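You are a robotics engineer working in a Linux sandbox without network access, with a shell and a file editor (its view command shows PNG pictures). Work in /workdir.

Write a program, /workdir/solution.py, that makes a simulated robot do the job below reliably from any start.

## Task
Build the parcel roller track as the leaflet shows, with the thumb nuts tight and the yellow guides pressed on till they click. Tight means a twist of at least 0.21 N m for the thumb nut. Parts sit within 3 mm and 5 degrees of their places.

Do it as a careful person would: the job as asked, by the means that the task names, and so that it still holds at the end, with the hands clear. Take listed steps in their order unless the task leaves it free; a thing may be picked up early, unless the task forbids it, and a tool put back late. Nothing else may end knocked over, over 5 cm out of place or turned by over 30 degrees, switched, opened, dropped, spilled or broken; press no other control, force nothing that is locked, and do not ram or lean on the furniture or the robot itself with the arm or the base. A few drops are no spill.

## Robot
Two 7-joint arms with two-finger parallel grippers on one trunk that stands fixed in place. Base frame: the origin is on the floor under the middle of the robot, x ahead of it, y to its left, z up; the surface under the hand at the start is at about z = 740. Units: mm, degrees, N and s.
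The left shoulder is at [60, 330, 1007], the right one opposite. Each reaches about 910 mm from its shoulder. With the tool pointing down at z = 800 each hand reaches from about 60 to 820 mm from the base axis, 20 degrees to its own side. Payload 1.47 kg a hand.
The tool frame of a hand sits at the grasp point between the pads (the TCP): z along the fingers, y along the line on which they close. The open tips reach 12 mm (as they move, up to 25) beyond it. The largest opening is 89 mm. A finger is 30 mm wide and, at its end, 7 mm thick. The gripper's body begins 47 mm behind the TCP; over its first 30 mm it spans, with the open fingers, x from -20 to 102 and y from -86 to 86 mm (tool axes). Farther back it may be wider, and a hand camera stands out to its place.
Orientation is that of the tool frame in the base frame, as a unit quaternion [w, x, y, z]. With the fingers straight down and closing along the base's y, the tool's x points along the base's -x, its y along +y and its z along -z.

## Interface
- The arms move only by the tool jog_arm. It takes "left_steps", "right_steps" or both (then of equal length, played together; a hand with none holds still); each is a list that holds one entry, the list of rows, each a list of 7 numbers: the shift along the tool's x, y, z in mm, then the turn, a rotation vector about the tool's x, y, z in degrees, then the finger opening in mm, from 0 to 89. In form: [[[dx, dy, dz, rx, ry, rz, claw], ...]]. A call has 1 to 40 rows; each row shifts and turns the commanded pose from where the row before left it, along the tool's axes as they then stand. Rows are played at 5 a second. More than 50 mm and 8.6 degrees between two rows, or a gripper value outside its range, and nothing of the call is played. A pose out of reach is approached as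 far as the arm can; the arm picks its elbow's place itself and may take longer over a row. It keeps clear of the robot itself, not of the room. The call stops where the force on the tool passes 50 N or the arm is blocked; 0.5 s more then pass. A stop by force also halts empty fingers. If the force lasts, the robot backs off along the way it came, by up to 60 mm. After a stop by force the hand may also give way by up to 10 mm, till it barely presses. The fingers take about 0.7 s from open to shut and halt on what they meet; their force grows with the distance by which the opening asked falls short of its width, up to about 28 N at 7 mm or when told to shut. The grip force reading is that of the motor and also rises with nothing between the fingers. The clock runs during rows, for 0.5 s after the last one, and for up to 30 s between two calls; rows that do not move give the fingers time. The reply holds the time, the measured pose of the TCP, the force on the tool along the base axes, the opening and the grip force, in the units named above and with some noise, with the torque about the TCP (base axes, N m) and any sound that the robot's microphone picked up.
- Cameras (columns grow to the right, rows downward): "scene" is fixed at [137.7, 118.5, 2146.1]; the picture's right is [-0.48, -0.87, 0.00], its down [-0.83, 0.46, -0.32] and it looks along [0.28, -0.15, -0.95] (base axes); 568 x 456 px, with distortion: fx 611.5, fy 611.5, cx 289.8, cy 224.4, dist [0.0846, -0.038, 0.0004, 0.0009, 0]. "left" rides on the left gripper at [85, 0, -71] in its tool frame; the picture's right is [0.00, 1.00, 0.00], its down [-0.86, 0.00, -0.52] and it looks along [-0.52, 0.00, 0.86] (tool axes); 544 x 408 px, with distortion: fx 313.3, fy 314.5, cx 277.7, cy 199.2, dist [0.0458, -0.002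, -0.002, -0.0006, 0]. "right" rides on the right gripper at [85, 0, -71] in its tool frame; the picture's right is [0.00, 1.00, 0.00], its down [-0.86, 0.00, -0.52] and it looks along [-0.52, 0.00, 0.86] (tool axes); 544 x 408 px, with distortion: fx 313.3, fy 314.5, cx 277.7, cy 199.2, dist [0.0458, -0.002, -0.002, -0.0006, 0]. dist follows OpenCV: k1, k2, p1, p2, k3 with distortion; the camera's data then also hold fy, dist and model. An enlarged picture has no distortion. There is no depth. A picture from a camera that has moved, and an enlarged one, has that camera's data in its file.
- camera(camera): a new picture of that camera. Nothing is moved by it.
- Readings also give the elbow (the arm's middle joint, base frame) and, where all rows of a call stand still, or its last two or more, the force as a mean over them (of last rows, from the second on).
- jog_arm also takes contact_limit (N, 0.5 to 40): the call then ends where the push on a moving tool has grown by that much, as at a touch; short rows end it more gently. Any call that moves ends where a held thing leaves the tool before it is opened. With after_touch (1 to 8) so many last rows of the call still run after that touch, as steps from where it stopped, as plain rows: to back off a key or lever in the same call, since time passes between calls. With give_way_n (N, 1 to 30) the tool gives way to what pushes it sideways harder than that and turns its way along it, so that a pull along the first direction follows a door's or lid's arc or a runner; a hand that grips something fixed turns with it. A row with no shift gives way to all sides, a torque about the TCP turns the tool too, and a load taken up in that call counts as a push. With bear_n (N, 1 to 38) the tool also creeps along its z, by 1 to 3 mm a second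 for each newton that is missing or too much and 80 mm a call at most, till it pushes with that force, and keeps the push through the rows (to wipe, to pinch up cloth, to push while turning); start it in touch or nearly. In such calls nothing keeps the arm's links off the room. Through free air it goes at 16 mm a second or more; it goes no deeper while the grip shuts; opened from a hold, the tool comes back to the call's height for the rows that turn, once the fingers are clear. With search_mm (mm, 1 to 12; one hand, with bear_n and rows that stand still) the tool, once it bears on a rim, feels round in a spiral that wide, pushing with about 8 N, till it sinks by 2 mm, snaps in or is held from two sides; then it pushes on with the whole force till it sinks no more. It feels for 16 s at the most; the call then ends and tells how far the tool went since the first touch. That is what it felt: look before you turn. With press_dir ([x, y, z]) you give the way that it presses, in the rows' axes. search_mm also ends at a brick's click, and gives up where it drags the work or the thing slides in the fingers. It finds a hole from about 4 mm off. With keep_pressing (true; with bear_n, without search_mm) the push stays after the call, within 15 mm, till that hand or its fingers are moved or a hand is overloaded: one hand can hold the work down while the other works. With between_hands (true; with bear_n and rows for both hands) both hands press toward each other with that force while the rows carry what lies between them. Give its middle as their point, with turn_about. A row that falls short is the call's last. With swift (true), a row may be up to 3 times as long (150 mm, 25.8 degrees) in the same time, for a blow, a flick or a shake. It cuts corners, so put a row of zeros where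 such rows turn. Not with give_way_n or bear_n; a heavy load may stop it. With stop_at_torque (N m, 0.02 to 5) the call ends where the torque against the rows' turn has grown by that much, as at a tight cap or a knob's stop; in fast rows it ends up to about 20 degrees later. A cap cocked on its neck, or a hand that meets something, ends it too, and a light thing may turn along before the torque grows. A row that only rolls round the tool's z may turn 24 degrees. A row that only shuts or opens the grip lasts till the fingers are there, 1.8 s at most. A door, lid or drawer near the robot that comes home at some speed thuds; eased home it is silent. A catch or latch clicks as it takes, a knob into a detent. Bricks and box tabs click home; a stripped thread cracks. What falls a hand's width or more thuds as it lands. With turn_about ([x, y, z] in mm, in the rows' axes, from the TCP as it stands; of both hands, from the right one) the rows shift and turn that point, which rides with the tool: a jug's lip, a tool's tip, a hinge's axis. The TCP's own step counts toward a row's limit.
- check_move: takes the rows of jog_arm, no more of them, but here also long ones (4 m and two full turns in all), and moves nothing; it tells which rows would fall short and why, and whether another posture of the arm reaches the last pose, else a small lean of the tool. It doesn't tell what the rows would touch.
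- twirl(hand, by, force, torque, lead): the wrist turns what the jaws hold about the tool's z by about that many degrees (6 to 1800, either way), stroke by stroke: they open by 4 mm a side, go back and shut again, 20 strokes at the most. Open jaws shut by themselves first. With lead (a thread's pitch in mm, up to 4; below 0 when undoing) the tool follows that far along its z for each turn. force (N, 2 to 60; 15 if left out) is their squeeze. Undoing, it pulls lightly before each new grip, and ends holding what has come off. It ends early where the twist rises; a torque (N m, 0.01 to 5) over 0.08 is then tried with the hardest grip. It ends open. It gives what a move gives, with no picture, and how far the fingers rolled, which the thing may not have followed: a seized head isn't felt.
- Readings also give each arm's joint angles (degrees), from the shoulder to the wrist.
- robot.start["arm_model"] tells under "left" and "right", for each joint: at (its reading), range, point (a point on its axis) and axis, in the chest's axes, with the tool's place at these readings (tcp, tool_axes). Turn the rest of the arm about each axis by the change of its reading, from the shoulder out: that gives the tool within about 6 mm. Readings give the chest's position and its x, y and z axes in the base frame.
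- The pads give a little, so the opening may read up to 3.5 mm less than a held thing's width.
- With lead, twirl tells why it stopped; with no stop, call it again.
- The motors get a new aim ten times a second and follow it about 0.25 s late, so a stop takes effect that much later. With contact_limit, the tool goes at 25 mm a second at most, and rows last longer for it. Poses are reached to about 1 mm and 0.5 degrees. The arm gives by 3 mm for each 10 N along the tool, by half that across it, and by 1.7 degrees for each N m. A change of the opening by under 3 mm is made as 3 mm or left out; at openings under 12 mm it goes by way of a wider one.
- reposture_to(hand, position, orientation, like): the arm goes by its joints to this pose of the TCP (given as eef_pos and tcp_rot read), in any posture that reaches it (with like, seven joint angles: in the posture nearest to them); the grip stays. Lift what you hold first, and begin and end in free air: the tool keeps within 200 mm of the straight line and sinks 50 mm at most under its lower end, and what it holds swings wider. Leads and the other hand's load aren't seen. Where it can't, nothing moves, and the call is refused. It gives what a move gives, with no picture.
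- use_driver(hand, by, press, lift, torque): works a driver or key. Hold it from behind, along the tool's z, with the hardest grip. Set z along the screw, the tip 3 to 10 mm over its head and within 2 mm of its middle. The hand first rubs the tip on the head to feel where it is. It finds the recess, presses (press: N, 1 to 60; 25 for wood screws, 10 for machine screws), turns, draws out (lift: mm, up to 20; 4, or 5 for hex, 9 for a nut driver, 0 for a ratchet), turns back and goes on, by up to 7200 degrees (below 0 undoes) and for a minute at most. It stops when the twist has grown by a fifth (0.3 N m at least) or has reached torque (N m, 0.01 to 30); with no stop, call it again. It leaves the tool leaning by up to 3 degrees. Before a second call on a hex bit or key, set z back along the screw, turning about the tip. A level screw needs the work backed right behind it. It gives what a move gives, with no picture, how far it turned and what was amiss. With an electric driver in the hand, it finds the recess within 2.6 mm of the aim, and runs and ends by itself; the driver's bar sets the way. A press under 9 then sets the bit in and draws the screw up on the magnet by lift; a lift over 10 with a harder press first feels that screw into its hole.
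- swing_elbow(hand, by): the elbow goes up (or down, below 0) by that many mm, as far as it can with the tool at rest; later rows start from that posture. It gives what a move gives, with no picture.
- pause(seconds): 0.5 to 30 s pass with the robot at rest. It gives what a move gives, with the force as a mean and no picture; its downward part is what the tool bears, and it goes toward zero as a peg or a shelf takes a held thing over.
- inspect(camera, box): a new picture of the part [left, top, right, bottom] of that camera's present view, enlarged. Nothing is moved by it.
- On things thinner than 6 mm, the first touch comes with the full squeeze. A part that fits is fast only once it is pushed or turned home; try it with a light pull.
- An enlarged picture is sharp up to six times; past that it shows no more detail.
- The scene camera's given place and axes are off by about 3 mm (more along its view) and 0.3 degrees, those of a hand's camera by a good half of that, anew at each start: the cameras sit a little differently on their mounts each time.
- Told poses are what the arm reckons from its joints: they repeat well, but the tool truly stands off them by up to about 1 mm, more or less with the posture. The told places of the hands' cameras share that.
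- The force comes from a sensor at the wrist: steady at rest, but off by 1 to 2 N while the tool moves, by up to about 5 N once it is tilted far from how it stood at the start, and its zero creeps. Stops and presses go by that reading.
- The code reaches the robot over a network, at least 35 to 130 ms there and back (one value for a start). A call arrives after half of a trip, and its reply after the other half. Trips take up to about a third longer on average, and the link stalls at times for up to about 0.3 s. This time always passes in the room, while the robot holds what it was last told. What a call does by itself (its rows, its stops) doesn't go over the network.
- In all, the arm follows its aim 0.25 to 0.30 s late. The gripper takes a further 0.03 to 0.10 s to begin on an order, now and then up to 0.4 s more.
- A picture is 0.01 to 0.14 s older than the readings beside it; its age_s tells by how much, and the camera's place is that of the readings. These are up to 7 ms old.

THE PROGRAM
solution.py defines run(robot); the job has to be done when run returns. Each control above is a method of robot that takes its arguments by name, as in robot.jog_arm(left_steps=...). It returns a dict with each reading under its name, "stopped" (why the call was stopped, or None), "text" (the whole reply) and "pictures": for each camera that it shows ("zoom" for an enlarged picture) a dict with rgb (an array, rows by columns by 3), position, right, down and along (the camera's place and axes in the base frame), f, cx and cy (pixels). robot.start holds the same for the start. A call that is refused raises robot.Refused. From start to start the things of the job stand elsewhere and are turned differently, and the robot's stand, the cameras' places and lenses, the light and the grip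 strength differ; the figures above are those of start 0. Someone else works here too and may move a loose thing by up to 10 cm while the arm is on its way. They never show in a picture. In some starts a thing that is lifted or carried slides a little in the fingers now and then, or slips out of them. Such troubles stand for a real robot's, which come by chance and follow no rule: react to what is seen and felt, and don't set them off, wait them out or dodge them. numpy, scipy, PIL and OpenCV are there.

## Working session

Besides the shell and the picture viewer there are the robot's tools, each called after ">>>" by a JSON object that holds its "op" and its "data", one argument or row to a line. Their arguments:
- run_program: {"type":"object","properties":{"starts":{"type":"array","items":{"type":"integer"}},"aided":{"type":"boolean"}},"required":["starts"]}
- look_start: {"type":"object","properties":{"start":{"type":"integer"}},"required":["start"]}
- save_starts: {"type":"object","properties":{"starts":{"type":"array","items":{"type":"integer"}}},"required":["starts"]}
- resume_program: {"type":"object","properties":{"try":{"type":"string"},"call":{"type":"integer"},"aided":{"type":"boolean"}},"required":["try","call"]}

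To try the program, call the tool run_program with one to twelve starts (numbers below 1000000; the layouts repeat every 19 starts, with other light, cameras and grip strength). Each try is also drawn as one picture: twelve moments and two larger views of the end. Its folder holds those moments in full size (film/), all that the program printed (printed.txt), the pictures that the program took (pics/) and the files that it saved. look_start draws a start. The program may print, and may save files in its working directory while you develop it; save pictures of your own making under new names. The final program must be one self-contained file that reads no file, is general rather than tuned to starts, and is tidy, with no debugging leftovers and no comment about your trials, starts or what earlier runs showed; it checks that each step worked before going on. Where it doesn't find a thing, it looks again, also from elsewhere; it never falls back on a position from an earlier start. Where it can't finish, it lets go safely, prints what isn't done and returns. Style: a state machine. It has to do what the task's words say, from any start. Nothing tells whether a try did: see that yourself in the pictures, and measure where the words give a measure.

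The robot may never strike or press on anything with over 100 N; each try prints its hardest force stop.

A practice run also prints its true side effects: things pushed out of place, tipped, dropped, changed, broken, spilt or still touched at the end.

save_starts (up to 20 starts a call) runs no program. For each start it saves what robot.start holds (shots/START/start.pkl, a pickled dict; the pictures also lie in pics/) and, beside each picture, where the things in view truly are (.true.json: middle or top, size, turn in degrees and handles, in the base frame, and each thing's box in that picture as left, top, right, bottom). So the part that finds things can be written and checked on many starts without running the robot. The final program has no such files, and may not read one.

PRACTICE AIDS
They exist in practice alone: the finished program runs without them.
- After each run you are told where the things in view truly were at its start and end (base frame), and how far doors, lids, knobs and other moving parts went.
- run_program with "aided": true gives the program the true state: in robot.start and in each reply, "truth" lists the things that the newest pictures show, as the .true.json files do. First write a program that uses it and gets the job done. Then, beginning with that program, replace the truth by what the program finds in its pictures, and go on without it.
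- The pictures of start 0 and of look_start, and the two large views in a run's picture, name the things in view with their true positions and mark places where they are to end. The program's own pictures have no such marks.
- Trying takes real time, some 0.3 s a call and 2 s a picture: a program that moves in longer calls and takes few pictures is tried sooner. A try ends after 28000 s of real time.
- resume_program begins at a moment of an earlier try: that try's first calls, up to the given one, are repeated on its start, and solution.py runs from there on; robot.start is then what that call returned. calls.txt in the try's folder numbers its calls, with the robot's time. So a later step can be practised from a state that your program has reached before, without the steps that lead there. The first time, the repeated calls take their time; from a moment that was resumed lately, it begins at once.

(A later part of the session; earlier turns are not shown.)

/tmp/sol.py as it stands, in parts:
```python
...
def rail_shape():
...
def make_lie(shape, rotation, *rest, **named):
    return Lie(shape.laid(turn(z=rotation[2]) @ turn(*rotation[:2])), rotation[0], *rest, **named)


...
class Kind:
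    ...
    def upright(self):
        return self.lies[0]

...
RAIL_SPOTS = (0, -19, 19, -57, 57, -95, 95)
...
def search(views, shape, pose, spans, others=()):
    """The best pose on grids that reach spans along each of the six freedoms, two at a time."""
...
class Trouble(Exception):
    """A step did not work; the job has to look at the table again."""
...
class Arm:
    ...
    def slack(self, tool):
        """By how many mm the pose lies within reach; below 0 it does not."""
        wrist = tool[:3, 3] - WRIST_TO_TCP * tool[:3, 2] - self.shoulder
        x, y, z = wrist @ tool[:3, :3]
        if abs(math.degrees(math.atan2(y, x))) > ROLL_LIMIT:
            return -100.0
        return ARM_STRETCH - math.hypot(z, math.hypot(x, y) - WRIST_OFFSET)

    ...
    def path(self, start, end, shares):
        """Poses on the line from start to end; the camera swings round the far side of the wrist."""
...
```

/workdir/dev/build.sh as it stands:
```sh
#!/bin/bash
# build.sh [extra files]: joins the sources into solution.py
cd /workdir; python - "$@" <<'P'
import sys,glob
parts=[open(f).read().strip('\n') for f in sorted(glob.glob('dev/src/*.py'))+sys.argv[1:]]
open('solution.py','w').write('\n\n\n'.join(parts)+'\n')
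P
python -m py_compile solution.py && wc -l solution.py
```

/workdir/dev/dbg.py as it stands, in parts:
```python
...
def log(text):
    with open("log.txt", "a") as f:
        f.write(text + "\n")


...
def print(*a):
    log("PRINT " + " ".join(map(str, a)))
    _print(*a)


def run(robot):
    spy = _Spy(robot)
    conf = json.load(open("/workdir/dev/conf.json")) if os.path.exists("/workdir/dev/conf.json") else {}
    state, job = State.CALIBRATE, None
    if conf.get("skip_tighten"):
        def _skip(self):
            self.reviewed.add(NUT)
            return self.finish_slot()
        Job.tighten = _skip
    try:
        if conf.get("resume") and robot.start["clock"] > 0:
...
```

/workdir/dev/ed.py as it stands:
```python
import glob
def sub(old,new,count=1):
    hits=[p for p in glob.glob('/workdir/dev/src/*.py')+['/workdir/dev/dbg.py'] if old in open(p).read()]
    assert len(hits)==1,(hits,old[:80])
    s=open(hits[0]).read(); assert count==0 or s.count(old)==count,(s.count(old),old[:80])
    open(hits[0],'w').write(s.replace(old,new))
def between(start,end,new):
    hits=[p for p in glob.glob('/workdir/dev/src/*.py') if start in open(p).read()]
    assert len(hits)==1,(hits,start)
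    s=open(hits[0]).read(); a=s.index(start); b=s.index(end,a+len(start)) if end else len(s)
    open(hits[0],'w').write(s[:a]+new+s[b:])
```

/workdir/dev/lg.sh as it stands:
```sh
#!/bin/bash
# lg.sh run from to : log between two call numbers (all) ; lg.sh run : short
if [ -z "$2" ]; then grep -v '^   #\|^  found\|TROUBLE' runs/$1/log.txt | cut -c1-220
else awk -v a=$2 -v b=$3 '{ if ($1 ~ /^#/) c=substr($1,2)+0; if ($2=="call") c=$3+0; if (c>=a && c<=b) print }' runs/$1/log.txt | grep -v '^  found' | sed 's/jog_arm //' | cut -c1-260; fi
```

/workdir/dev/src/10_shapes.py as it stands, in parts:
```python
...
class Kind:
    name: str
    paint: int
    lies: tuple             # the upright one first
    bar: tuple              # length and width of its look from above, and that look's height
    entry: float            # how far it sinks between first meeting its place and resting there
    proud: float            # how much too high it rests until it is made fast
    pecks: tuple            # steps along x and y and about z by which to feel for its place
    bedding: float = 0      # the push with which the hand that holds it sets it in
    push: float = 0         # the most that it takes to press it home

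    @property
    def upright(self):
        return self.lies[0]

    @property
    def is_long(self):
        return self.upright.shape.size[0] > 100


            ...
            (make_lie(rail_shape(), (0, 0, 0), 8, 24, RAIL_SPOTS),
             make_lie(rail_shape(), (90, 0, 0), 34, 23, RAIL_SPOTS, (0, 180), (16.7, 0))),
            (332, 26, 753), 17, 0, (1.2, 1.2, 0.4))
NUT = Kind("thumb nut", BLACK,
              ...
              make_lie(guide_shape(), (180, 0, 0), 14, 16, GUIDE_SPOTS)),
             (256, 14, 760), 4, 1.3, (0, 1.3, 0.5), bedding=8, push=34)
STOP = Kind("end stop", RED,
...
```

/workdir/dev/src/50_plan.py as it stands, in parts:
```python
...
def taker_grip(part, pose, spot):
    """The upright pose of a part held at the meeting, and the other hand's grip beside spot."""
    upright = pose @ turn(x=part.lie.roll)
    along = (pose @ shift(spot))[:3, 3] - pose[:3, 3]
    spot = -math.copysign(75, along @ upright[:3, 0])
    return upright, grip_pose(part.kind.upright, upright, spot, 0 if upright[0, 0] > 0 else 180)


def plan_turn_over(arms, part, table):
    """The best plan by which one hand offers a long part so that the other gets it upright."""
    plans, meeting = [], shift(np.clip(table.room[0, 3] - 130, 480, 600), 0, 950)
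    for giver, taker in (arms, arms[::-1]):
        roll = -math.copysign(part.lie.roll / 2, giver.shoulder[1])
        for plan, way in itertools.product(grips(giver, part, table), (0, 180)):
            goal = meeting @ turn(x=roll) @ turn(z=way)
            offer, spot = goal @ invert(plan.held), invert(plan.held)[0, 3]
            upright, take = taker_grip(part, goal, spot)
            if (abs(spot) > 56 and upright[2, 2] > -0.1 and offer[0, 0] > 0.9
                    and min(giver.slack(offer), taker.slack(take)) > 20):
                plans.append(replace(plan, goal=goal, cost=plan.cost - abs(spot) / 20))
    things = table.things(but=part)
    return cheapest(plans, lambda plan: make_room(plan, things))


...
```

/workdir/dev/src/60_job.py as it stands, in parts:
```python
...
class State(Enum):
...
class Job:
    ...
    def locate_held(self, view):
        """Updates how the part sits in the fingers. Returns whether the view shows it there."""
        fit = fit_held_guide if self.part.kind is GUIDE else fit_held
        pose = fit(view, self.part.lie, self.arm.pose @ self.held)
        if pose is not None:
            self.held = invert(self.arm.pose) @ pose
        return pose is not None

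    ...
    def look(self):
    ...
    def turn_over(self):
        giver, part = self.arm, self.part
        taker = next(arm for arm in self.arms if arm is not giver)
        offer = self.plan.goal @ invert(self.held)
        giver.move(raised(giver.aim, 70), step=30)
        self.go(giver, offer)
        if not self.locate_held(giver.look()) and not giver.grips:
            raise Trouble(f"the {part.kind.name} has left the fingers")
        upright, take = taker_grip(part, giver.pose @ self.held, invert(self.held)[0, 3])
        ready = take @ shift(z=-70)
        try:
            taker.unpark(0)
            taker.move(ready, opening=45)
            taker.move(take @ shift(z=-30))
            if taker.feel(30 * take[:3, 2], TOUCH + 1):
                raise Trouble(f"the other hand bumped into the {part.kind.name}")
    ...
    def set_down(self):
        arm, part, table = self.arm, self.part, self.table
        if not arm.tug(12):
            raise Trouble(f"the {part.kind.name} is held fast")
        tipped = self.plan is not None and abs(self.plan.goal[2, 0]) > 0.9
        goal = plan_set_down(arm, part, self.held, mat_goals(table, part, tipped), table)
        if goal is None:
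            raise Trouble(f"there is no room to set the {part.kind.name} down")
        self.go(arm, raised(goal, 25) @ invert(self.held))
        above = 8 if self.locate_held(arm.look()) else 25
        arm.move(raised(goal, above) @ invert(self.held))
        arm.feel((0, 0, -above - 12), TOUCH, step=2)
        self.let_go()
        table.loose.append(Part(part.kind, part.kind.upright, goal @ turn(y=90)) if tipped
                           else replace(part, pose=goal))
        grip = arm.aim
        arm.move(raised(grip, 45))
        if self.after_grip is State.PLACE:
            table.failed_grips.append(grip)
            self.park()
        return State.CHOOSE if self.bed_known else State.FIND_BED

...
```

```bash
cd /workdir; cat dev/src/20_vision.py; sed -n 100,142p dev/src/30_survey.py
```

```text
# --------------------------------------------------------------------------------------------
# Vision: fitting models to pictures
# --------------------------------------------------------------------------------------------

SEEN, PLAINLY_SEEN, WELL_SEEN = 0.27, 0.37, 0.45     # degrees to which a model matches a picture


def sample(image, uv):
    flat = uv.reshape(len(uv), -1, 2).astype(np.float32)
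    values = cv2.remap(image, flat, None, cv2.INTER_LINEAR, borderMode=cv2.BORDER_REPLICATE)
    return values.reshape(uv.shape[:-1] + image.shape[2:])


def edge_field(rgb):
    """Per pixel the doubled direction of the colour gradient; its length nears 1 at an edge."""
    level = cv2.blur(rgb.mean(axis=2), (5, 5))[..., None] + 15.0
    gx, gy = (cv2.Sobel(rgb, cv2.CV_32F, *order) / (8 * level) for order in ((1, 0), (0, 1)))
    xx, yy, xy = (gx * gx).sum(axis=2), (gy * gy).sum(axis=2), (gx * gy).sum(axis=2)
    total = xx + yy + 6 * np.median(xx + yy) + 0.03 ** 2
    return np.dstack([(xx - yy) / total, 2 * xy / total]).astype(np.float32)


def paint_field(rgb):
    """Per pixel how well it matches each paint, from 0 to 1."""
    red, green, blue = np.moveaxis(np.log(rgb + 3.0), 2, 0)
    warm, cool = red - green + 0.1, blue - green
    tinge = np.maximum(np.abs(warm), np.abs(cool))
    light = rgb.max(axis=2)
    mat = light[(tinge < 0.1) & (light > 55)]
    light = light / (np.percentile(mat, 40) if mat.size > 500 else 100.0)
    grey = ramp(tinge, 0.36, 0.22)
    paints = {METAL: grey * ramp(light, 0.25, 0.45),
              BLACK: ramp(light, 0.72, 0.52) * ramp(tinge, 0.6, 0.35) * ramp(cool - warm, 0.5, 0.3),
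              YELLOW: ramp(cool + warm, -0.35, -0.6) * ramp(cool, -0.4, -0.6) * ramp(warm, 0.75, 0.55),
              RED: ramp(warm, 0.55, 0.85) * ramp(cool, -0.75, -0.45),
              BLUE: ramp(cool - warm, 0.16, 0.34),
              WHITE: grey * ramp(light, 0.8, 1.1) * ramp(cool - warm, 0.25, 0.12),
              SHADE: ramp(light, 1.3, 0.8)}
    return np.dstack([paints[paint] for paint in sorted(paints)]).astype(np.float32)


@dataclass
class Outline:
    """The edges of a shape that one view shows."""
    view: "View"
    points: np.ndarray      # in the shape's frame
    normals: np.ndarray     # in the picture, pointing away from the shape
    weights: np.ndarray
    paints: np.ndarray
    rim: np.ndarray         # on the silhouette, as opposed to a crease

    def pixels(self, pose):
        return self.view.pixel(place(pose, self.points))

    def slopes(self, pose):
        """How the pixels move with each of the pose's six freedoms."""
        here = self.pixels(pose)
        return np.stack([(self.pixels(pose @ twist(step)) - here) / 0.05
                         for step in 0.05 * np.eye(6)], axis=-1)

    def paint_match(self, uv):
        """Whether the paint lies inside the edge and, at a rim, not outside. uv is (n, k, 2)."""
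        height, width, count = self.view.paints.shape
        found = []
        for side in (-2.0, 2.0):
            u, v = np.moveaxis(np.rint(uv + side * self.normals[:, None]).astype(int), -1, 0)
            index = (v.clip(0, height - 1) * width + u.clip(0, width - 1)) * count
            found.append(self.view.paints.ravel()[index + self.paints[:, None]])
        plain = self.rim & (self.paints != METAL) & (self.paints != SHADE)
        return (0.1 + 0.9 * found[0]) * (1.0 - 0.6 * plain[:, None] * found[1])

    def response(self, uv):
        """How well the picture shows each edge at the pixels uv, from 0 to 1."""
        edges = sample(self.view.edges, uv)
        nx, ny = self.normals[:, :1], self.normals[:, 1:]
        along_normal = edges[..., 0] * (nx * nx - ny * ny) + edges[..., 1] * 2 * nx * ny
        return along_normal.clip(min=0.0) * self.paint_match(uv)

    def nearest_edges(self, pose, radius):
        """The best edge within radius pixels of each sample: its pixel and its quality."""
        offsets = np.arange(-radius - 1, radius + 1.01, 0.5)
        line = self.pixels(pose)[:, None] + offsets[:, None] * self.normals[:, None]
        sideways = self.normals[:, None, ::-1] * (1, -1)
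        colour = sum(sample(self.view.rgb, line + s * sideways) for s in (-1, 0, 1)) / 3
        slope = np.linalg.norm(colour[:, 2:] - colour[:, :-2], axis=2)
        before, peak, after = slope[:, :-2], slope[:, 1:-1], slope[:, 2:]
        line, offsets = line[:, 2:-2], offsets[2:-2]
        quality = peak / (peak + 0.06 * colour[:, 2:-2].mean(axis=2) + 1.5) * self.response(line)
        quality *= (peak >= before) & (peak > after)
        best = np.arange(len(line)), (quality * np.exp(-(offsets / radius) ** 2)).argmax(axis=1)
        bend = np.minimum(before[best] - 2 * peak[best] + after[best], -1e-6)
        finer = (0.25 * (before[best] - after[best]) / bend).clip(-0.25, 0.25)
        return line[best] + finer[:, None] * self.normals, quality[best]


class View:
    """A picture with its camera. blind marks the pixels that show the robot itself."""

    def __init__(self, picture):
        self.pose = make_pose(picture["position"],
                              np.c_[picture["right"], picture["down"], picture["along"]])
        self.focus = np.array([picture["f"], picture.get("fy", picture["f"])], float)
        self.centre = np.array([picture["cx"], picture["cy"]], float) - 0.5
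        self.dist = picture.get("dist")
        self.rgb = cv2.GaussianBlur(np.asarray(picture["rgb"], np.float32), (0, 0), 0.7)
        self.blind = np.zeros(self.rgb.shape[:2], np.uint8)

    @cached_property
    def edges(self):
        return edge_field(self.rgb)

    @cached_property
    def paints(self):
        return paint_field(self.rgb)

    def pixel(self, points):
        """Where points of the base frame show; those behind the camera land far outside."""
        local = (points - self.pose[:3, 3]) @ self.pose[:3, :3]
        flat = (local[..., :2] / local[..., 2:].clip(min=1.0)).clip(-2.0, 2.0)
        if self.dist is not None:
            k1, k2, p1, p2, k3 = self.dist
            x, y = flat[..., 0], flat[..., 1]
            r2 = x * x + y * y
            gain = 1 + r2 * (k1 + r2 * (k2 + r2 * k3))
            flat = np.stack([x * gain + 2 * p1 * x * y + p2 * (r2 + 2 * x * x),
                             y * gain + p1 * (r2 + 2 * y * y) + 2 * p2 * x * y], axis=-1)
        return self.centre + self.focus * flat

    def shows(self, uv, margin=4):
        height, width = self.blind.shape
        u, v = np.moveaxis(np.rint(uv).astype(int), -1, 0)
        inside = (u >= margin) & (u < width - margin) & (v >= margin) & (v < height - margin)
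        return inside & (self.blind[v.clip(0, height - 1), u.clip(0, width - 1)] == 0)

    def mask(self, bodies):
        """The pixels that convex bodies, given by their corners, cover; with a small margin."""
        covered = np.zeros_like(self.blind)
        for corners in bodies:
            cv2.fillConvexPoly(covered, cv2.convexHull(self.pixel(corners).round().astype(np.int32)), 1)
        return cv2.dilate(covered, np.ones((9, 9)))

    def outline(self, shape, pose, others=()):
        """The visible edges of the shape; others holds the (shape, pose) pairs that may hide it."""
        rows, eye = shape.edges, place(invert(pose), self.pose[:3, 3])
        sight = eye - rows[:, :3]
        sight /= np.linalg.norm(sight, axis=1, keepdims=True)
        first, second = (sight * rows[:, 6:9]).sum(axis=1), (sight * rows[:, 9:12]).sum(axis=1)
        rim = first * second <= 0
        sharp = ((rows[:, 6:9] * rows[:, 9:12]).sum(axis=1) < 0.85) & (rows[:, 12] != BLACK)
        keep = rim | (sharp & (np.maximum(first, second) > 0.35))
        keep &= self.shows(self.pixel(place(pose, rows[:, :3])))
        rows, rim = rows[keep], rim[keep]
        for other, other_pose in [(shape, pose), *others]:
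            to_other = invert(other_pose)
            eye, points = place(to_other, self.pose[:3, 3]), place(to_other @ pose, rows[:, :3])
            seen = ~np.any([solid.hides(eye, points) for solid in other.solids], axis=0)
            rows, rim = rows[seen], rim[seen]
        here = self.pixel(place(pose, rows[:, :3]))
        run = self.pixel(place(pose, rows[:, :3] + rows[:, 3:6])) - here
        outward = self.pixel(place(pose, rows[:, :3] + rows[:, 6:9] + rows[:, 9:12])) - here
        length = np.linalg.norm(run, axis=1) + 1e-9
        normals = run[:, ::-1] * (1, -1) / length[:, None]
        normals *= np.where((normals * outward).sum(axis=1) < 0, -1, 1)[:, None]
        weights = np.minimum(length / 4, 1) * np.where(rim, 1, 0.8) * unstacked(here, normals, length, rim)
        keep = weights > 0
        return Outline(self, rows[keep, :3], normals[keep], weights[keep],
                       rows[keep, 12].astype(int), rim[keep])


def unstacked(uv, normals, lengths, rim):
    """Weights that let edges too close to tell apart count once, as the outermost rim among them."""
    tangents = normals[:, ::-1] * (1, -1)
    outside = uv @ normals.T - (uv * normals).sum(axis=1)
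    along = uv @ tangents.T - (uv * tangents).sum(axis=1)
    alike = normals @ normals.T
    twins = (np.abs(outside) < 2.5) & (np.abs(along) <= lengths / 2 + 1e-6) & (np.abs(alike) > 0.9)
    keep = ~(twins & rim & (~rim[:, None] | ((outside < -0.01) & (alike > 0)))).any(axis=1)
    return keep / (twins & keep).sum(axis=1).clip(min=1)


@dataclass
class Fit:
    pose: np.ndarray
    match: float        # the share of the expected edges that the pictures show
    amount: float       # how many edge samples were expected


def outlines_of(views, shape, pose, others):
    near = [(other, at) for other, at in others
            if apart(at, pose) < 100 + (other.size.max() + shape.size.max()) / 2]
    return [o for o in (view.outline(shape, pose, near) for view in views) if len(o.points)]


def judge(views, shape, pose, others=()):
    """How well the views show the shape at this pose. Each of its four sides has to show."""
    shown, amounts = np.zeros(4), np.zeros(4)
    for outline in outlines_of(views, shape, pose, others):
        here = outline.pixels(pose)
        target, quality = outline.nearest_edges(pose, 1.5)
        seen = np.sqrt(quality) * np.exp(-((target - here) ** 2).sum(axis=1) / 1.5 ** 2)
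        lengthwise = (outline.pixels(pose @ shift(x=1)) - here).mean(axis=0)
        angles = np.degrees(np.arctan2(*outline.normals.T[::-1])) - heading_of(lengthwise)
        sides = np.rint(angles / 90).astype(int) % 4
        shown += np.bincount(sides, outline.weights * seen, 4)
        amounts += np.bincount(sides, outline.weights, 4)
    if not amounts.any():
        return Fit(pose, 0.0, 0.0)
    shares = np.log(shown / amounts.clip(min=1e-6) + 0.05)
    return Fit(pose, math.exp(np.average(shares, weights=amounts.clip(max=8))) - 0.05, amounts.sum())


def search(views, shape, pose, spans, others=()):
    """The best pose on grids that reach spans along each of the six freedoms, two at a time."""
    outlines = outlines_of(views, shape, pose, others)
    if not outlines:
        return pose
    slopes, grids, best = np.vstack([outline.slopes(pose) for outline in outlines]), {}, np.zeros(6)
    for axis in np.flatnonzero(spans):
        pixels = spans[axis] * np.percentile(np.linalg.norm(slopes[..., axis], axis=1), 80)
        grids[axis] = np.linspace(-spans[axis], spans[axis], 2 * int(min(pixels / 1.4, 14)) + 3)
    pairs = [pair for pair in ((1, 5), (0, 1), (2, 4), (0, 2), (0, 5)) if set(pair) <= set(grids)]
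    for pair in (pairs or [tuple(grids)]) * 2:
        values = np.array(list(itertools.product(*(grids[axis] for axis in pair))))
        trials = np.tile(best, (len(values), 1))
        trials[:, pair] = values
        turns = Rotation.from_rotvec(trials[:, 3:], degrees=True).as_matrix()
        scores = 0.0
        for outline in outlines:
            points = (turns @ outline.points.T).transpose(2, 0, 1) + trials[:, :3]
            scores += outline.weights @ outline.response(outline.view.pixel(place(pose, points)))
        scores *= 1 - 0.03 * ((values / np.take(spans, pair)) ** 2).sum(axis=1)
        best = trials[scores.argmax()]
    return pose @ twist(best)


def refine(views, shape, pose, spread, others=(), prior=None):
    """Pulls the model's edges onto the pictures'. spread is the doubt in prior's six freedoms."""
    to_prior = invert(pose if prior is None else prior)
    stiffness = np.diag(1.0 / np.square(spread))
    for radius in (3.0, 2.0, 1.5):
        outlines = outlines_of(views, shape, pose, others)
        targets = [outline.nearest_edges(pose, radius) for outline in outlines]
        for _ in range(3):
            normal, pull = stiffness.copy(), -stiffness @ untwist(to_prior @ pose)
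            for outline, (target, quality) in zip(outlines, targets):
                miss = ((target - outline.pixels(pose)) * outline.normals).sum(axis=1)
                slopes = np.einsum("ni,nij->nj", outline.normals, outline.slopes(pose))
                weights = outline.weights * quality / (1 + (miss / (0.35 * radius)) ** 2)
                normal += slopes.T @ (slopes * weights[:, None])
                pull += slopes.T @ (weights * miss)
            pose = pose @ twist(np.linalg.solve(normal, pull))
    return judge(views, shape, pose, others)
    """The part that rests near the guessed pose in any of its lies, and its fit."""
    starts = [(rest, slant) for lie in kind.lies for way in lie.ways
              for rest in table.rests(Part(kind, lie, levelled(guess) @ turn(z=way)), view.pose[:3, 3])
              for slant in ((0, 12) if close_up else (0,))]
    swing = math.degrees(30 / kind.upright.shape.size[0]) if kind.is_long else 16
    return best_fit([view], starts, (18, 14, swing), table)


def fit_best(view, kind, guesses, table, close_up):
    """The best result of fit_resting for the guesses; from afar the first good one will do."""
    best = None
    for guess in guesses:
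        part, fit = fit_resting(view, kind, guess, table, close_up)
        if best is None or fit.match > best[1].match:
            best = part, fit
        if fit.match > WELL_SEEN and not close_up:
            break
    return best


def look_alikes(kind, guess):
    """The guess and, for a rail, the poses that its even row of notches can be mistaken for."""
    return [guess @ shift(x) for x in ((0, 38, -38, 76, -76) if kind is RAIL else (0,))]


def fit_closely(views, part, table):
    """A part that is known to a few mm as close views show it."""
    starts = [(rest, 0) for rest in table.rests(part, views[0].pose[:3, 3])] + [(part, 5)]
    return way_up(views, best_fit(views, starts, (5, 5, 2), table)[0])


def way_up(views, part):
    """A guide with the lie that its upper face shows: plain, with its channel or with its seam."""
    if part.kind is not GUIDE:
        return part
    upright, on_side, upside_down = GUIDE.lies
    ys = np.arange(-6.5, 6.6, 0.5)
    face = block(np.arange(-110, 111, 5), ys, part.lie.shape.high[2:]).reshape(-1, len(ys), 3)
    lines = [sample(view.rgb, uv)[view.shows(uv).all(axis=1), :, :2].sum(axis=2)
             for view in views for uv in [view.pixel(place(part.pose, face))]]
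    lines = np.vstack(lines)
    if not len(lines):
        return part
```

```bash
cd /workdir; grep -n "TIGHTEN" runs/029_start134/log.txt; grep -c . runs/029_start134/log.txt; awk '/^TIGHTEN/{p=1} /^CHOOSE/{p=0} p' runs/029_start134/log.txt | sed 's/jog_arm //' | cut -c1-170 | head -70
```

```text
158:TIGHTEN call 112 t=179 cpu=35 slot 3 thumb nut
181:PRINT Trouble in TIGHTEN: the thumb nut is not between the fingers
182:!! TROUBLE in TIGHTEN
242:TIGHTEN call 193 t=349 cpu=50 slot 3 thumb nut
247:PRINT Trouble in TIGHTEN: the right arm stopped: stopped in row 9 (right hand): the held thing left the tool; the commanded pose is now the measured one
248:!! TROUBLE in TIGHTEN
288:TIGHTEN call 232 t=401 cpu=59 slot 3 thumb nut
293:PRINT Trouble in TIGHTEN: the right arm stopped: stopped in row 9 (right hand): the held thing left the tool; the commanded pose is now the measured one
294:!! TROUBLE in TIGHTEN
334:TIGHTEN call 271 t=458 cpu=72 slot 3 thumb nut
335:PRINT Trouble in TIGHTEN: no hand can turn the thumb nut
336:!! TROUBLE in TIGHTEN
376:TIGHTEN call 306 t=498 cpu=80 slot 3 thumb nut
377:PRINT Trouble in TIGHTEN: no hand can turn the thumb nut
378:!! TROUBLE in TIGHTEN
418:TIGHTEN call 341 t=535 cpu=88 slot 3 thumb nut
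419:PRINT Trouble in TIGHTEN: no hand can turn the thumb nut
420:!! TROUBLE in TIGHTEN
460:TIGHTEN call 376 t=576 cpu=99 slot 3 thumb nut
461:PRINT Trouble in TIGHTEN: no hand can turn the thumb nut
462:!! TROUBLE in TIGHTEN
502:TIGHTEN call 411 t=615 cpu=108 slot 3 thumb nut
503:PRINT Trouble in TIGHTEN: no hand can turn the thumb nut
504:!! TROUBLE in TIGHTEN
544:TIGHTEN call 446 t=655 cpu=117 slot 3 thumb nut
545:PRINT Trouble in TIGHTEN: no hand can turn the thumb nut
546:!! TROUBLE in TIGHTEN
546
TIGHTEN call 112 t=179 cpu=35 slot 3 thumb nut
   #113 t=183.5 r n=17  p=[795.0, -122.9, 842.2] F=[0.3, 0.1, -0.7] T=[-0.01, 0.01, 0.01] w=42.1  
   #114 t=185.5 r n=7 {'contact_limit': 4.0} p=[794.9, -122.7, 817.3] F=[0.0, 0.1, -0.6] T=[-0.02, -0.02, 0.0] w=42.1  
   #115 t=186.4 r n=2  p=[795.0, -122.6, 817.8] F=[0.2, 0.1, -0.7] T=[-0.01, -0.01, 0.0] w=42.1  
   #116 t=194.4 r n=28  p=[794.8, -123.2, 817.9] F=[-2.3, -2.1, 1.0] T=[-0.23, -0.24, -0.01] w=31.6  
   #117 t=203.0 r n=28  p=[795.0, -123.0, 817.1] F=[-1.6, -0.6, 0.8] T=[-0.22, -0.24, -0.04] w=31.6  
   #118 t=211.8 r n=28  p=[794.6, -123.6, 816.4] F=[-1.2, 0.3, 0.9] T=[-0.18, -0.13, -0.03] w=30.8  
   #119 t=220.3 r n=28  p=[794.9, -123.1, 815.9] F=[-1.9, 0.0, 1.6] T=[-0.19, -0.24, -0.04] w=30.8  
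   #120 t=229.4 r n=28  p=[794.5, -123.6, 814.7] F=[-2.2, 0.4, 0.9] T=[-0.17, -0.23, -0.02] w=31.6  
   #121 t=238.0 r n=28  p=[794.9, -123.1, 814.7] F=[1.3, 2.2, -0.3] T=[-0.06, -0.29, 0.03] w=31.6  
   #122 t=246.6 r n=28  p=[794.5, -123.5, 813.6] F=[-1.5, -0.3, 0.7] T=[-0.12, -0.14, -0.02] w=30.8  
   #123 t=255.6 r n=28  p=[794.3, -123.4, 813.4] F=[-1.8, -0.5, 1.9] T=[-0.14, -0.2, -0.04] w=30.8  
   #124 t=258.9 r n=10  p=[794.7, -123.1, 812.6] F=[1.2, 2.6, 0.0] T=[-0.14, -0.28, -0.03] w=31.6  
   #125 t=262.3 r n=10  p=[794.6, -123.4, 812.4] F=[-1.5, 0.3, 0.9] T=[-0.2, -0.14, -0.02] w=30.8  
   #126 t=265.7 r n=10  p=[794.6, -123.3, 812.1] F=[-2.3, 0.2, 1.6] T=[-0.17, -0.23, -0.03] w=31.6  
   #127 t=269.0 r n=10  p=[794.5, -123.5, 812.2] F=[-1.9, 0.3, 1.7] T=[-0.19, -0.17, -0.03] w=31.3  
   #128 t=272.4 r n=10  p=[794.4, -122.8, 813.2] F=[2.5, 0.6, 2.5] T=[-0.09, -0.19, 0.04] w=30.8  
   #129 t=275.8 r n=10  p=[794.3, -123.3, 813.2] F=[-2.6, -0.8, 2.8] T=[-0.21, -0.23, 0.05] w=31.3  
   #130 t=279.6 r n=10  p=[793.5, -123.3, 815.7] F=[-2.9, -1.1, 4.6] T=[-0.08, 0.01, 0.26] w=29.7  
   #131 t=283.4 r n=10  p=[793.0, -124.0, 814.9] F=[-4.2, -1.4, 4.1] T=[-0.1, -0.15, 0.24] w=30.0  
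   #132 t=287.1 r n=10  p=[793.3, -123.4, 814.6] F=[-0.6, 0.5, 2.7] T=[-0.07, -0.15, 0.23] w=30.0  
   #133 t=291.1 r n=10  p=[792.9, -123.8, 815.4] F=[-4.2, -1.5, 5.4] T=[-0.08, -0.12, 0.29] w=29.7  
   #134 t=294.9 r n=10  p=[790.7, -123.3, 816.9] F=[-10.3, -1.4, 8.2] T=[-0.24, -0.24, 0.16] w=24.0  
PRINT Trouble in TIGHTEN: the thumb nut is not between the fingers
!! TROUBLE in TIGHTEN
RECOVER call 134 t=295 cpu=36 slot 3 thumb nut
   #135 t=297.7 r n=2  p=[791.8, -125.1, 822.0] F=[0.1, 0.1, -0.5] T=[-0.02, 0.0, -0.01] w=30.0  
   #136 t=301.8 r n=17  p=[521.8, -201.3, 960.2] F=[0.1, 0.0, -0.5] T=[0.01, 0.02, 0.0] w=88.8  
   #137 t=304.2 reposture_to r n=0  p=[261.6, -519.7, 1000.0] F=[-0.3, 0.0, -0.2] T=[0.0, -0.03, 0.0] w=88.8  
CHECK_BED call 137 t=304 cpu=36 slot 3 thumb nut
   #138 t=306.1 reposture_to r n=0  p=[475.3, -85.7, 959.4] F=[-0.3, -0.1, -0.6] T=[0.04, -0.05, -0.01] w=88.8  
   #139 t=309.3 r n=9  p=[677.2, 30.7, 908.6] F=[0.0, 0.1, -0.6] T=[-0.01, -0.04, -0.01] w=88.8  
   #140 camera right
  track match 0.63/616 change [0.24, -0.55, -0.12, 0.0, -0.0, 0.11] bed [735.7, 30.8, 755.9, 0.0, -0.0, -89.8]
SURVEY call 140 t=309 cpu=37 slot 3 thumb nut
   #141 t=312.8 r n=9  p=[474.7, -88.2, 960.4] F=[-0.4, 0.2, -0.4] T=[-0.02, -0.06, -0.01] w=88.8  
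   #142 t=315.4 reposture_to r n=0  p=[261.0, -520.1, 999.8] F=[0.1, 0.1, -0.1] T=[0.0, 0.03, -0.01] w=88.8  
   #143 t=317.1 reposture_to r n=0  p=[526.2, -217.2, 1266.4] F=[0.5, -0.3, -1.0] T=[0.04, -0.04, 0.02] w=88.8  
   #144 camera right
   #154 t=319.4 reposture_to r n=0  p=[259.9, -519.9, 999.7] F=[-0.1, 0.3, -0.2] T=[-0.03, 0.0, -0.01] w=88.8  
   #155 t=321.8 reposture_to l n=0  p=[524.2, 282.6, 1265.2] F=[-0.1, 1.3, -0.1] T=[-0.16, -0.02, -0.11] w=88.8  
   #156 camera left
   #166 t=324.1 reposture_to l n=0  p=[258.3, 521.3, 998.3] F=[-0.8, 1.2, 0.2] T=[-0.17, -0.11, 0.01] w=88.8  
  found side guide 0.72 lie 0 [684.5, -324.0, 759.5, 0.0, -0.0, -0.0]
  found side guide 0.61 lie 0 [781.6, -351.8, 759.5, 0.0, 0.0, -0.4]
  found end stop 0.75 lie 0 [570.1, -108.9, 780.0, -0.0, 0.0, 0.2]
  found thumb nut 0.79 lie 0 [527.3, 49.0, 767.5, -0.0, 0.0, -96.6]
  found thumb nut 0.76 lie 0 [585.3, 35.1, 767.5, -0.0, 0.0, -86.0]
  found thumb nut 0.76 lie 0 [495.8, -85.8, 758.5, -0.0, 0.0, -79.0]
  found roller 0.58 lie 0 [597.2, 271.0, 761.5, 0.0, 0.0, 0.3]
  found roller 0.55 lie 0 [595.7, 387.3, 761.5, -0.0, 0.0, 0.4]
  found roller 0.54 lie 0 [595.7, 329.2, 761.5, -0.0, 0.0, 0.5]
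  found roller 0.51 lie 0 [771.6, 271.8, 761.5, 0.0, 0.0, 0.2]
  found roller 0.50 lie 0 [771.4, 387.8, 761.5, -0.0, 0.0, 0.4]
  found roller 0.47 lie 0 [771.5, 329.8, 761.5, -0.0, 0.0, 0.1]
  found roller 0.36 lie 0 [771.8, 446.9, 761.6, -0.0, -0.0, 1.8]
  found ---
   #167 t=334.1 reposture_to r n=0  p=[596.4, -398.3, 1135.9] F=[0.1, 0.6, -0.8] T=[-0.08, -0.07, -0.04] w=88.8  
   #168 camera right
   #178 t=336.2 reposture_to r n=0  p=[260.5, -519.7, 999.7] F=[0.0, -0.1, -0.2] T=[0.02, 0.01, -0.01] w=88.8  
   #179 t=338.0 reposture_to l n=0  p=[595.4, 461.9, 1135.6] F=[-0.1, 1.5, -0.5] T=[-0.17, -0.07, -0.13] w=88.8  
   #180 camera left
   #190 t=341.1 reposture_to l n=0  p=[260.7, 520.4, 1000.2] F=[-0.8, 1.4, -0.1] T=[-0.21, -0.13, 0.01] w=88.8  
  found side guide 0.72 lie 0 [684.5, -324.0, 759.5, 0.0, -0.0, -0.0]
  found side guide 0.61 lie 0 [781.6, -351.8, 759.5, 0.0, 0.0, -0.4]
  found end stop 0.75 lie 0 [570.1, -108.9, 780.0, -0.0, 0.0, 0.2]
  found thumb nut 0.79 lie 0 [527.3, 49.0, 767.5, -0.0, 0.0, -96.6]
  found thumb nut 0.76 lie 0 [585.3, 35.1, 767.5, -0.0, 0.0, -86.0]
  found thumb nut 0.76 lie 0 [495.8, -85.8, 758.5, -0.0, 0.0, -79.0]
  found roller 0.58 lie 0 [596.5, 327.9, 761.5, 0.0, -0.0, 0.1]
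```

```bash
cd /workdir; ls runs | tr '\n' ' '; echo; awk '/^TIGHTEN/{p=1} /^CHOOSE|^REVIEW/{p=0} p' runs/027_start20/log.txt | sed 's/jog_arm //' | cut -c1-150 | awk '/TIGHTEN/{print;n=0;next} {a[n++]=$0} /w=42/ && n>5 {for(i=n-6;i<n;i++)print a[i]}'; cat runs/029_start134/printed.txt | tail -30; ls runs/029_start134
```

```text
002_start0 003_start0 004_start11 004_start4 005_start0 006_start0 007_start1 008_start0 009_start0 010_start7 011_start7 012_start7 013_start1 013_start11 013_start16 013_start18 013_start4 013_start6 015_start7 016_start1 016_start11 016_start14 016_start4 017_start0 017_start2 017_start3 017_start9 018_start0 018_start3 019_start1 019_start11 019_start4 019_start9 020_start1 020_start11 020_start4 020_start5 021_start5 022_start10 022_start11 022_start12 022_start13 022_start15 022_start17 022_start5 022_start8 023_start15 023_start17 023_start19 023_start20 023_start23 023_start5 024_start21 024_start22 024_start25 024_start26 024_start28 024_start33 024_start35 024_start37 025_start26 025_start33 026_start1 026_start11 026_start14 026_start16 026_start24 026_start27 026_start29 026_start31 026_start32 026_start36 026_start4 026_start8 027_start11 027_start15 027_start20 027_start26 027_start33 027_start4 028_start115 028_start20 028_start39 028_start58 028_start77 028_start96 029_start134 029_start42 029_start43 029_start49 029_start52 029_start54 
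Trouble in TIGHTEN: the thumb nut is not between the fingers
Trouble in TIGHTEN: the right arm stopped: stopped in row 9 (right hand): the held thing left the tool; the commanded pose is now the measured one
Trouble in TIGHTEN: the right arm stopped: stopped in row 9 (right hand): the held thing left the tool; the commanded pose is now the measured one
Trouble in TIGHTEN: no hand can turn the thumb nut
Trouble in TIGHTEN: no hand can turn the thumb nut
Trouble in TIGHTEN: no hand can turn the thumb nut
Trouble in TIGHTEN: no hand can turn the thumb nut
Trouble in TIGHTEN: no hand can turn the thumb nut
Trouble in TIGHTEN: no hand can turn the thumb nut
t=655 calls=446 pics=246 cpu=117 troubles=9 done=xx.............. []
calls.txt
film
film.png
log.txt
looks.pkl
over.pkl
pics
printed.txt
snap
solution.py
```

```bash
cd /workdir; cat > dev/tq.py <<'E'
import sys,re
for run in sys.argv[1:]:
    lines=open(f'/workdir/runs/{run}/log.txt').read().split('\n')
    cur=None
    for l in lines:
        if l.startswith('TIGHTEN'): cur=[]; head=l
        elif cur is not None and l.startswith('   #'): cur.append(l)
        elif cur is not None and not l.startswith(' '):
            out=[]
            idle=None
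            for c in cur:
                m=re.search(r'jog_arm (\w) n=(\d+) .*p=\[(.*?)\] F=\[(.*?)\] T=\[(.*?)\] w=([\d.]+)',c)
                if not m: continue
                p=[float(x) for x in m[3].split(',')];F=[float(x) for x in m[4].split(',')];T=[float(x) for x in m[5].split(',')];w=float(m[6])
                out.append((m[1],int(m[2]),p,F,T,w))
            if out:
              print(run[4:],head.split('slot')[1].split()[0],out[-1][0],[round(x) for x in out[-1][2][:2]],len(out),' | '.join(f"z{o[2][2]:.1f} Fz{o[3][2]} T{o[4][2]} w{o[5]}" for o in out[-5:]))
            cur=None
E
python dev/tq.py 027_start20 026_start1 023_start20 029_start42 029_start49 029_start52
```

```text
start20 3 r [793, -125] 19 z812.5 Fz1.7 T0.05 w30.8 | z811.5 Fz1.1 T0.0 w31.2 | z811.9 Fz2.0 T0.1 w31.6 | z813.7 Fz3.9 T0.4 w30.8 | z813.7 Fz-0.1 T0.03 w41.6
start20 4 r [667, -123] 20 z811.7 Fz0.2 T-0.04 w30.0 | z811.2 Fz0.0 T-0.04 w30.8 | z811.8 Fz0.2 T0.07 w30.8 | z812.7 Fz0.3 T0.52 w30.8 | z811.6 Fz0.3 T-0.01 w42.4
start20 5 l [794, 183] 19 z813.4 Fz2.0 T-0.01 w31.2 | z813.7 Fz2.7 T0.03 w31.2 | z812.5 Fz0.9 T0.03 w31.2 | z814.4 Fz3.5 T0.36 w30.8 | z814.4 Fz0.0 T0.01 w42.4
start20 6 l [668, 182] 20 z812.7 Fz0.0 T-0.03 w30.4 | z812.5 Fz-2.2 T-0.02 w30.8 | z813.7 Fz1.8 T0.08 w30.4 | z813.5 Fz1.6 T0.44 w30.4 | z813.4 Fz-0.1 T0.01 w42.0
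start42 3 r [701, -223] 21 z812.6 Fz1.4 T0.0 w30.8 | z812.0 Fz0.0 T0.12 w30.8 | z812.4 Fz0.6 T0.25 w30.0 | z812.3 Fz2.7 T0.52 w30.4 | z812.3 Fz0.0 T0.0 w42.0
start42 4 r [569, -222] 20 z811.8 Fz0.2 T-0.04 w30.4 | z812.0 Fz0.2 T-0.02 w30.8 | z811.3 Fz0.0 T0.08 w30.4 | z812.8 Fz3.7 T0.43 w30.4 | z812.8 Fz0.0 T-0.02 w42.0
start42 5 l [702, 82] 20 z811.8 Fz0.2 T-0.05 w30.4 | z812.7 Fz1.3 T0.02 w30.8 | z812.1 Fz-0.1 T-0.05 w30.4 | z812.2 Fz0.7 T0.37 w30.0 | z812.4 Fz-0.1 T-0.02 w42.0
start42 6 l [569, 82] 21 z812.9 Fz0.5 T-0.02 w30.8 | z812.2 Fz0.3 T0.13 w30.4 | z812.4 Fz0.9 T0.04 w30.4 | z812.9 Fz0.7 T0.39 w30.8 | z813.1 Fz0.1 T-0.01 w42.4
start49 3 r [749, -222] 20 z811.6 Fz0.2 T-0.02 w30.9 | z811.3 Fz0.1 T0.0 w31.3 | z811.7 Fz0.2 T0.3 w30.0 | z812.1 Fz1.8 T0.53 w30.9 | z812.3 Fz0.2 T0.0 w41.6
start49 4 r [618, -221] 20 z812.0 Fz1.6 T0.02 w30.4 | z811.8 Fz0.4 T-0.03 w30.9 | z812.4 Fz0.7 T0.18 w30.4 | z812.2 Fz0.3 T0.34 w30.9 | z812.1 Fz0.2 T-0.01 w42.4
start49 5 l [748, 82] 21 z811.9 Fz0.6 T-0.03 w30.4 | z812.1 Fz0.4 T0.23 w30.9 | z812.7 Fz1.8 T0.31 w31.3 | z812.2 Fz1.0 T0.47 w30.9 | z812.0 Fz-0.1 T0.0 w42.4
start49 6 l [618, 82] 20 z812.3 Fz-0.4 T-0.03 w30.0 | z812.3 Fz-0.3 T-0.03 w30.9 | z812.7 Fz0.1 T0.09 w30.9 | z812.3 Fz-0.2 T0.37 w30.4 | z811.9 Fz-0.4 T0.01 w42.0
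start52 3 r [700, -222] 20 z812.1 Fz-0.2 T-0.04 w30.0 | z813.7 Fz1.8 T-0.04 w30.8 | z812.8 Fz-0.2 T0.06 w30.8 | z812.6 Fz-0.1 T0.34 w30.8 | z812.8 Fz-0.1 T-0.02 w42.0
start52 4 r [568, -222] 20 z812.6 Fz0.0 T-0.04 w30.0 | z812.6 Fz0.0 T-0.02 w30.8 | z812.5 Fz-0.2 T0.08 w30.8 | z812.7 Fz1.7 T0.43 w30.4 | z812.4 Fz-0.2 T-0.01 w42.4
start52 5 l [699, 81] 22 z812.0 Fz-0.4 T0.06 w30.8 | z812.5 Fz-0.2 T0.3 w30.8 | z812.5 Fz-0.4 T0.3 w30.0 | z812.6 Fz-0.3 T0.45 w30.0 | z812.5 Fz-0.4 T-0.01 w42.0
start52 6 l [567, 82] 21 z812.3 Fz-0.7 T-0.03 w30.8 | z812.2 Fz-0.3 T0.12 w30.8 | z812.4 Fz-0.4 T0.31 w30.4 | z812.2 Fz-0.7 T0.38 w30.0 | z812.2 Fz-0.6 T0.0 w42.0
```

```bash
cd /workdir; cp -r dev/src /tmp/src_029; dev/lg.sh 029_start54 | sed -n 8,75p | cut -c1-200; ls runs/029_start54/snap | head -40 | tr '\n' ' '
```

```text
  track match 0.74/221 change [-0.62, 0.91, 0.03, -0.0, 0.0, 0.08] bed [634.4, -119.9, 756.0, -0.0, 0.0, -90.2]
SURVEY call 35 t=44 cpu=3 slot 0 
CHOOSE call 61 t=58 cpu=18 slot 0 
LOOK call 61 t=58 cpu=18 slot 1 rail
  plan PLACE right cost 1.7 open 28 tool-in-part [-0.0, 0.0, 17.3, 180.0, 0.0, 0.0] grip [636.3, -414.6, 783.3, 180.0, 0.0, 3.7] goal [700.4, -120.2, 773.0, 0.0, -0.0, 89.8] slack 133,41
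  closely rail lie 0 match 0.65/251 [638.4, -416.0, 766.0, 0.0, -0.0, 3.6] from [638.4, -416.0, 766.0, 0.0, -0.0, 3.6]
APPROACH call 64 t=79 cpu=24 slot 1 rail
  plan PLACE right cost 1.2 open 28 tool-in-part [0.0, 0.0, 17.3, 180.0, 0.0, 0.0] grip [638.4, -416.0, 783.3, 180.0, -0.0, 3.6] goal [700.4, -120.2, 773.0, 0.0, -0.0, 89.8] slack 131,41
  closely rail lie 0 match 0.63/450 [638.2, -416.0, 766.0, 0.0, -0.0, 3.6] from [637.7, -416.0, 766.0, 0.0, 0.0, 3.5]
GRIP call 66 t=88 cpu=24 slot 1 rail
PLACE call 70 t=95 cpu=24 slot 1 rail
  held [0.58, 0.57] change [-1.0, -0.1, 0.5, 0.0, 0.5, -0.1] pose [701.0, -121.3, 800.6, 0.2, 0.3, 89.4]
  track match 0.82/71 change [0.63, 0.37, 0.45, 0.0, -0.0, 0.12] bed [634.7, -120.6, 756.5, 0.0, -0.0, -90.1]
CHECK call 75 t=106 cpu=25 slot 1 rail
  track match 0.54/421 change [-0.2, 0.31, 0.12, -0.0, 0.0, -0.13] bed [635.0, -120.4, 756.6, -0.0, 0.0, -90.2]
  laid rail match 0.56/240 off-home [0.6, 0.3, -0.6, 0.0, 0.2, 0.1] misfit [ 0.6 -0.6  0.1]
CHOOSE call 77 t=110 cpu=25 slot 1 rail
LOOK call 77 t=110 cpu=25 slot 2 rail
  plan PLACE right cost 1.3 open 28 tool-in-part [0.0, 0.0, 17.3, 180.0, 0.0, 0.0] grip [580.9, -564.3, 783.3, 180.0, 0.0, -1.1] goal [569.0, -120.1, 773.6, 0.0, -0.0, 89.8] slack 144,164
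  closely rail lie 0 match 0.68/250 [583.1, -566.0, 766.0, 0.0, 0.0, -1.2] from [583.1, -566.0, 766.0, 0.0, 0.0, -1.2]
APPROACH call 79 t=115 cpu=32 slot 2 rail
  plan PLACE right cost 1.3 open 28 tool-in-part [0.0, 0.0, 17.3, 180.0, 0.0, 0.0] grip [583.1, -566.0, 783.3, 180.0, 0.0, -1.2] goal [569.0, -120.1, 773.6, 0.0, -0.0, 89.8] slack 142,164
  closely rail lie 0 match 0.67/450 [582.9, -565.9, 766.0, 0.0, -0.0, -1.2] from [582.7, -565.9, 766.0, 0.0, 0.0, -1.3]
GRIP call 81 t=125 cpu=32 slot 2 rail
PLACE call 85 t=132 cpu=32 slot 2 rail
PRINT Trouble in PLACE: the right arm stopped: stopped in row 12 (right hand): the held thing left the tool; the commanded pose is now the measured one
RECOVER call 86 t=135 cpu=33 slot 2 rail
CHECK_BED call 89 t=141 cpu=33 slot 2 rail
  track match 0.67/439 change [-0.43, -0.85, -0.0, -0.0, 0.0, -0.03] bed [634.2, -119.9, 756.0, -0.0, 0.0, -90.2]
SURVEY call 92 t=145 cpu=34 slot 2 rail
CHOOSE call 142 t=200 cpu=71 slot 2 rail
LOOK call 142 t=200 cpu=71 slot 2 rail
  plan TURN_OVER right cost 3.8 open 54 tool-in-part [-101.6, 0.0, 19.0, 180.0, 20.0, 180.0] grip [487.5, -398.5, 777.9, 180.0, 19.9, -161.7] goal [504.4, 0.0, 950.0, -45.0, 0.0, 180.0] slack 352,52
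  closely rail lie 1 match 0.69/210 [549.4, -380.8, 757.7, 16.7, 0.0, 18.1] from [549.3, -381.0, 757.0, 16.7, 0.0, 18.1]
CHOOSE call 145 t=210 cpu=78 slot 2 rail
LOOK call 145 t=210 cpu=78 slot 2 rail
  plan TURN_OVER right cost 3.6 open 54 tool-in-part [-101.6, -0.0, 20.2, 180.0, 20.0, 180.0] grip [452.8, -412.4, 777.9, 180.0, 20.0, -161.9] goal [504.4, 0.0, 950.0, -45.0, 0.0, 180.0] slack 382,52
  closely rail lie 1 match 0.68/216 [549.4, -381.3, 757.7, 16.7, 0.0, 18.1] from [549.5, -381.3, 757.6, 16.7, 0.0, 18.1]
APPROACH call 147 t=219 cpu=84 slot 2 rail
  plan TURN_OVER right cost 3.6 open 54 tool-in-part [-101.6, 0.0, 20.2, 180.0, 20.0, 180.0] grip [452.9, -412.9, 777.9, 180.0, 20.0, -161.9] goal [504.4, 0.0, 950.0, -45.0, 0.0, 180.0] slack 381,52
  closely rail lie 1 match 0.65/418 [549.5, -381.4, 757.8, 16.7, 0.0, 18.1] from [549.7, -381.4, 757.7, 16.7, 0.0, 18.1]
GRIP call 149 t=233 cpu=85 slot 2 rail
TURN_OVER call 153 t=240 cpu=85 slot 2 rail
PRINT Trouble in TURN_OVER: the right arm stopped: stopped in row 6 (right hand): the held thing left the tool; the commanded pose is now the measured one
RECOVER call 155 t=243 cpu=85 slot 2 rail
CHECK_BED call 158 t=251 cpu=85 slot 2 rail
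  track match 0.66/441 change [0.04, 0.33, 0.04, -0.0, 0.0, 0.03] bed [634.5, -120.0, 756.0, -0.0, 0.0, -90.2]
SURVEY call 161 t=256 cpu=85 slot 2 rail
CHOOSE call 187 t=271 cpu=108 slot 2 rail
LOOK call 187 t=271 cpu=108 slot 2 rail
  plan SET_DOWN right cost 8.3 open 54 tool-in-part [-0.0, 0.0, 16.0, 180.0, 0.0, 0.0] grip [566.7, -336.5, 778.4, 180.0, -1.3, 16.8] goal [543.4, -394.6, 762.0, 0.0, 0.0, -0.2] slack 214,228
  closely rail lie 1 match 0.51/201 [532.2, -348.7, 761.4, 16.6, -1.7, 16.7] from [532.1, -348.6, 760.4, 16.7, -1.3, 16.7]
CHOOSE call 190 t=300 cpu=117 slot 2 rail
LOOK call 190 t=300 cpu=117 slot 2 rail
  plan TURN_OVER right cost 3.5 open 54 tool-in-part [-101.6, -0.0, 19.6, 180.0, 20.0, 180.0] grip [434.4, -378.0, 778.1, 180.0, 21.7, -163.3] goal [504.4, 0.0, 950.0, -45.0, 0.0, 180.0] slack 414,52
  closely rail lie 1 match 0.72/216 [531.9, -349.7, 761.3, 16.6, -1.5, 16.7] from [531.9, -349.6, 761.3, 16.6, -1.5, 16.7]
APPROACH call 192 t=313 cpu=125 slot 2 rail
  plan TURN_OVER right cost 3.5 open 54 tool-in-part [-101.6, 0.0, 19.4, 180.0, 20.0, 180.0] grip [434.1, -378.9, 778.0, -180.0, 21.5, -163.3] goal [504.4, 0.0, 950.0, -45.0, 0.0, 180.0] slack 414,52
  closely rail lie 1 match 0.68/417 [531.8, -349.8, 761.3, 16.6, -1.7, 16.7] from [531.8, -349.9, 761.2, 16.6, -1.5, 16.7]
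GRIP call 194 t=330 cpu=126 slot 2 rail
TURN_OVER call 198 t=336 cpu=126 slot 2 rail
PRINT Trouble in TURN_OVER: the right arm stopped: stopped in row 6 (right hand): the held thing left the tool; the commanded pose is now the measured one
RECOVER call 200 t=339 cpu=126 slot 2 rail
CHECK_BED call 203 t=347 cpu=126 slot 2 rail
  track match 0.67/439 change [-0.5, -0.56, -0.11, -0.0, 0.0, 0.09] bed [634.0, -119.5, 755.9, -0.0, 0.0, -90.1]
SURVEY call 206 t=352 cpu=127 slot 2 rail
CHOOSE call 232 t=368 cpu=168 slot 2 rail
LOOK call 232 t=368 cpu=168 slot 2 rail
0000_CALIBRATE.pkl 0020_FIND_BED.pkl 0032_CHECK_BED.pkl 0035_SURVEY.pkl 0061_CHOOSE.pkl 0061_LOOK.pkl 0064_APPROACH.pkl 0066_GRIP.pkl 0070_PLACE.pkl 0075_CHECK.pkl 0077_CHOOSE.pkl 0077_LOOK.pkl 0079_APPROACH.pkl 0081_GRIP.pkl 0085_PLACE.pkl 0086_RECOVER.pkl 0089_CHECK_BED.pkl 0092_SURVEY.pkl 0142_CHOOSE.pkl 0142_LOOK.pkl 0145_CHOOSE.pkl 0145_LOOK.pkl 0147_APPROACH.pkl 0149_GRIP.pkl 0153_TURN_OVER.pkl 0155_RECOVER.pkl 0158_CHECK_BED.pkl 0161_SURVEY.pkl 0187_CHOOSE.pkl 0187_LOOK.pkl 0190_CHOOSE.pkl 0190_LOOK.pkl 0192_APPROACH.pkl 0194_GRIP.pkl 0198_TURN_OVER.pkl 0200_RECOVER.pkl 0203_CHECK_BED.pkl 0206_SURVEY.pkl 0232_CHOOSE.pkl 0232_LOOK.pkl 
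```

```bash
cd /workdir; cat > /tmp/e1.py <<'E'
import sys; sys.path.insert(0,'/workdir/dev')
from ed import *
sub('''    push: float = 0         # the most that it takes to press it home
''','''    push: float = 0         # the most that it takes to press it home
    passing: tuple = ()     # how far from its middle two hands grip it, to turn it over
''')
sub('''             make_lie(rail_shape(), (90, 0, 0), 34, 23, RAIL_SPOTS, (0, 180), (16.7, 0))),
            (332, 26, 753), 17, 0, (1.2, 1.2, 0.4))''','''             make_lie(rail_shape(), (90, 0, 0), 34, 23, (0, -19, 19, -38, 38), (0, 180), (16.7, 0))),
            (332, 26, 753), 17, 0, (1.2, 1.2, 0.4), passing=(19, 57))''')
sub("bedding=8, push=34)","bedding=8, push=34, passing=(75, 75))")
sub("    spot = -math.copysign(75, along @ upright[:3, 0])","    spot = -math.copysign(part.kind.passing[1], along @ upright[:3, 0])")
sub('''            if (abs(spot) > 56 and upright[2, 2] > -0.1 and offer[0, 0] > 0.9
                    and min(giver.slack(offer), taker.slack(take)) > 20):
                plans.append(replace(plan, goal=goal, cost=plan.cost - abs(spot) / 20))''',
'''            if (abs(spot) > 0.75 * part.kind.passing[0] and upright[2, 2] > -0.1 and offer[0, 0] > 0.9
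                    and min(giver.slack(offer), taker.slack(take)) > 20):
                plans.append(replace(plan, goal=goal))''')
sub('''        if not self.locate_held(giver.look()) and not giver.grips:
            raise Trouble(f"the {part.kind.name} has left the fingers")''','''        if not (self.locate_held(giver.look()) and giver.grips):
            raise Trouble(f"the {part.kind.name} is not in the fingers as it was")''')
sub('''        if self.after_grip is State.PLACE:
            table.failed_grips.append(grip)''','''        if self.plan is not None and self.after_grip is not State.SET_DOWN:
            table.failed_grips.append(grip)''')
E
python /tmp/e1.py; dev/build.sh dev/dbg.py; echo '{"troubles":9,"clock":1900,"resume":"/workdir/runs/029_start54/snap/0145_LOOK.pkl","until":2}' > dev/conf.json; grep -n "^ *14[3-6]" runs/029_start54/calls.txt | cut -c1-200
```

```text
2265 solution.py
143:143 205.4 s reposture_to
144:144 210.4 s jog_arm
145:145 210.5 s camera
146:146 218.8 s jog_arm
```

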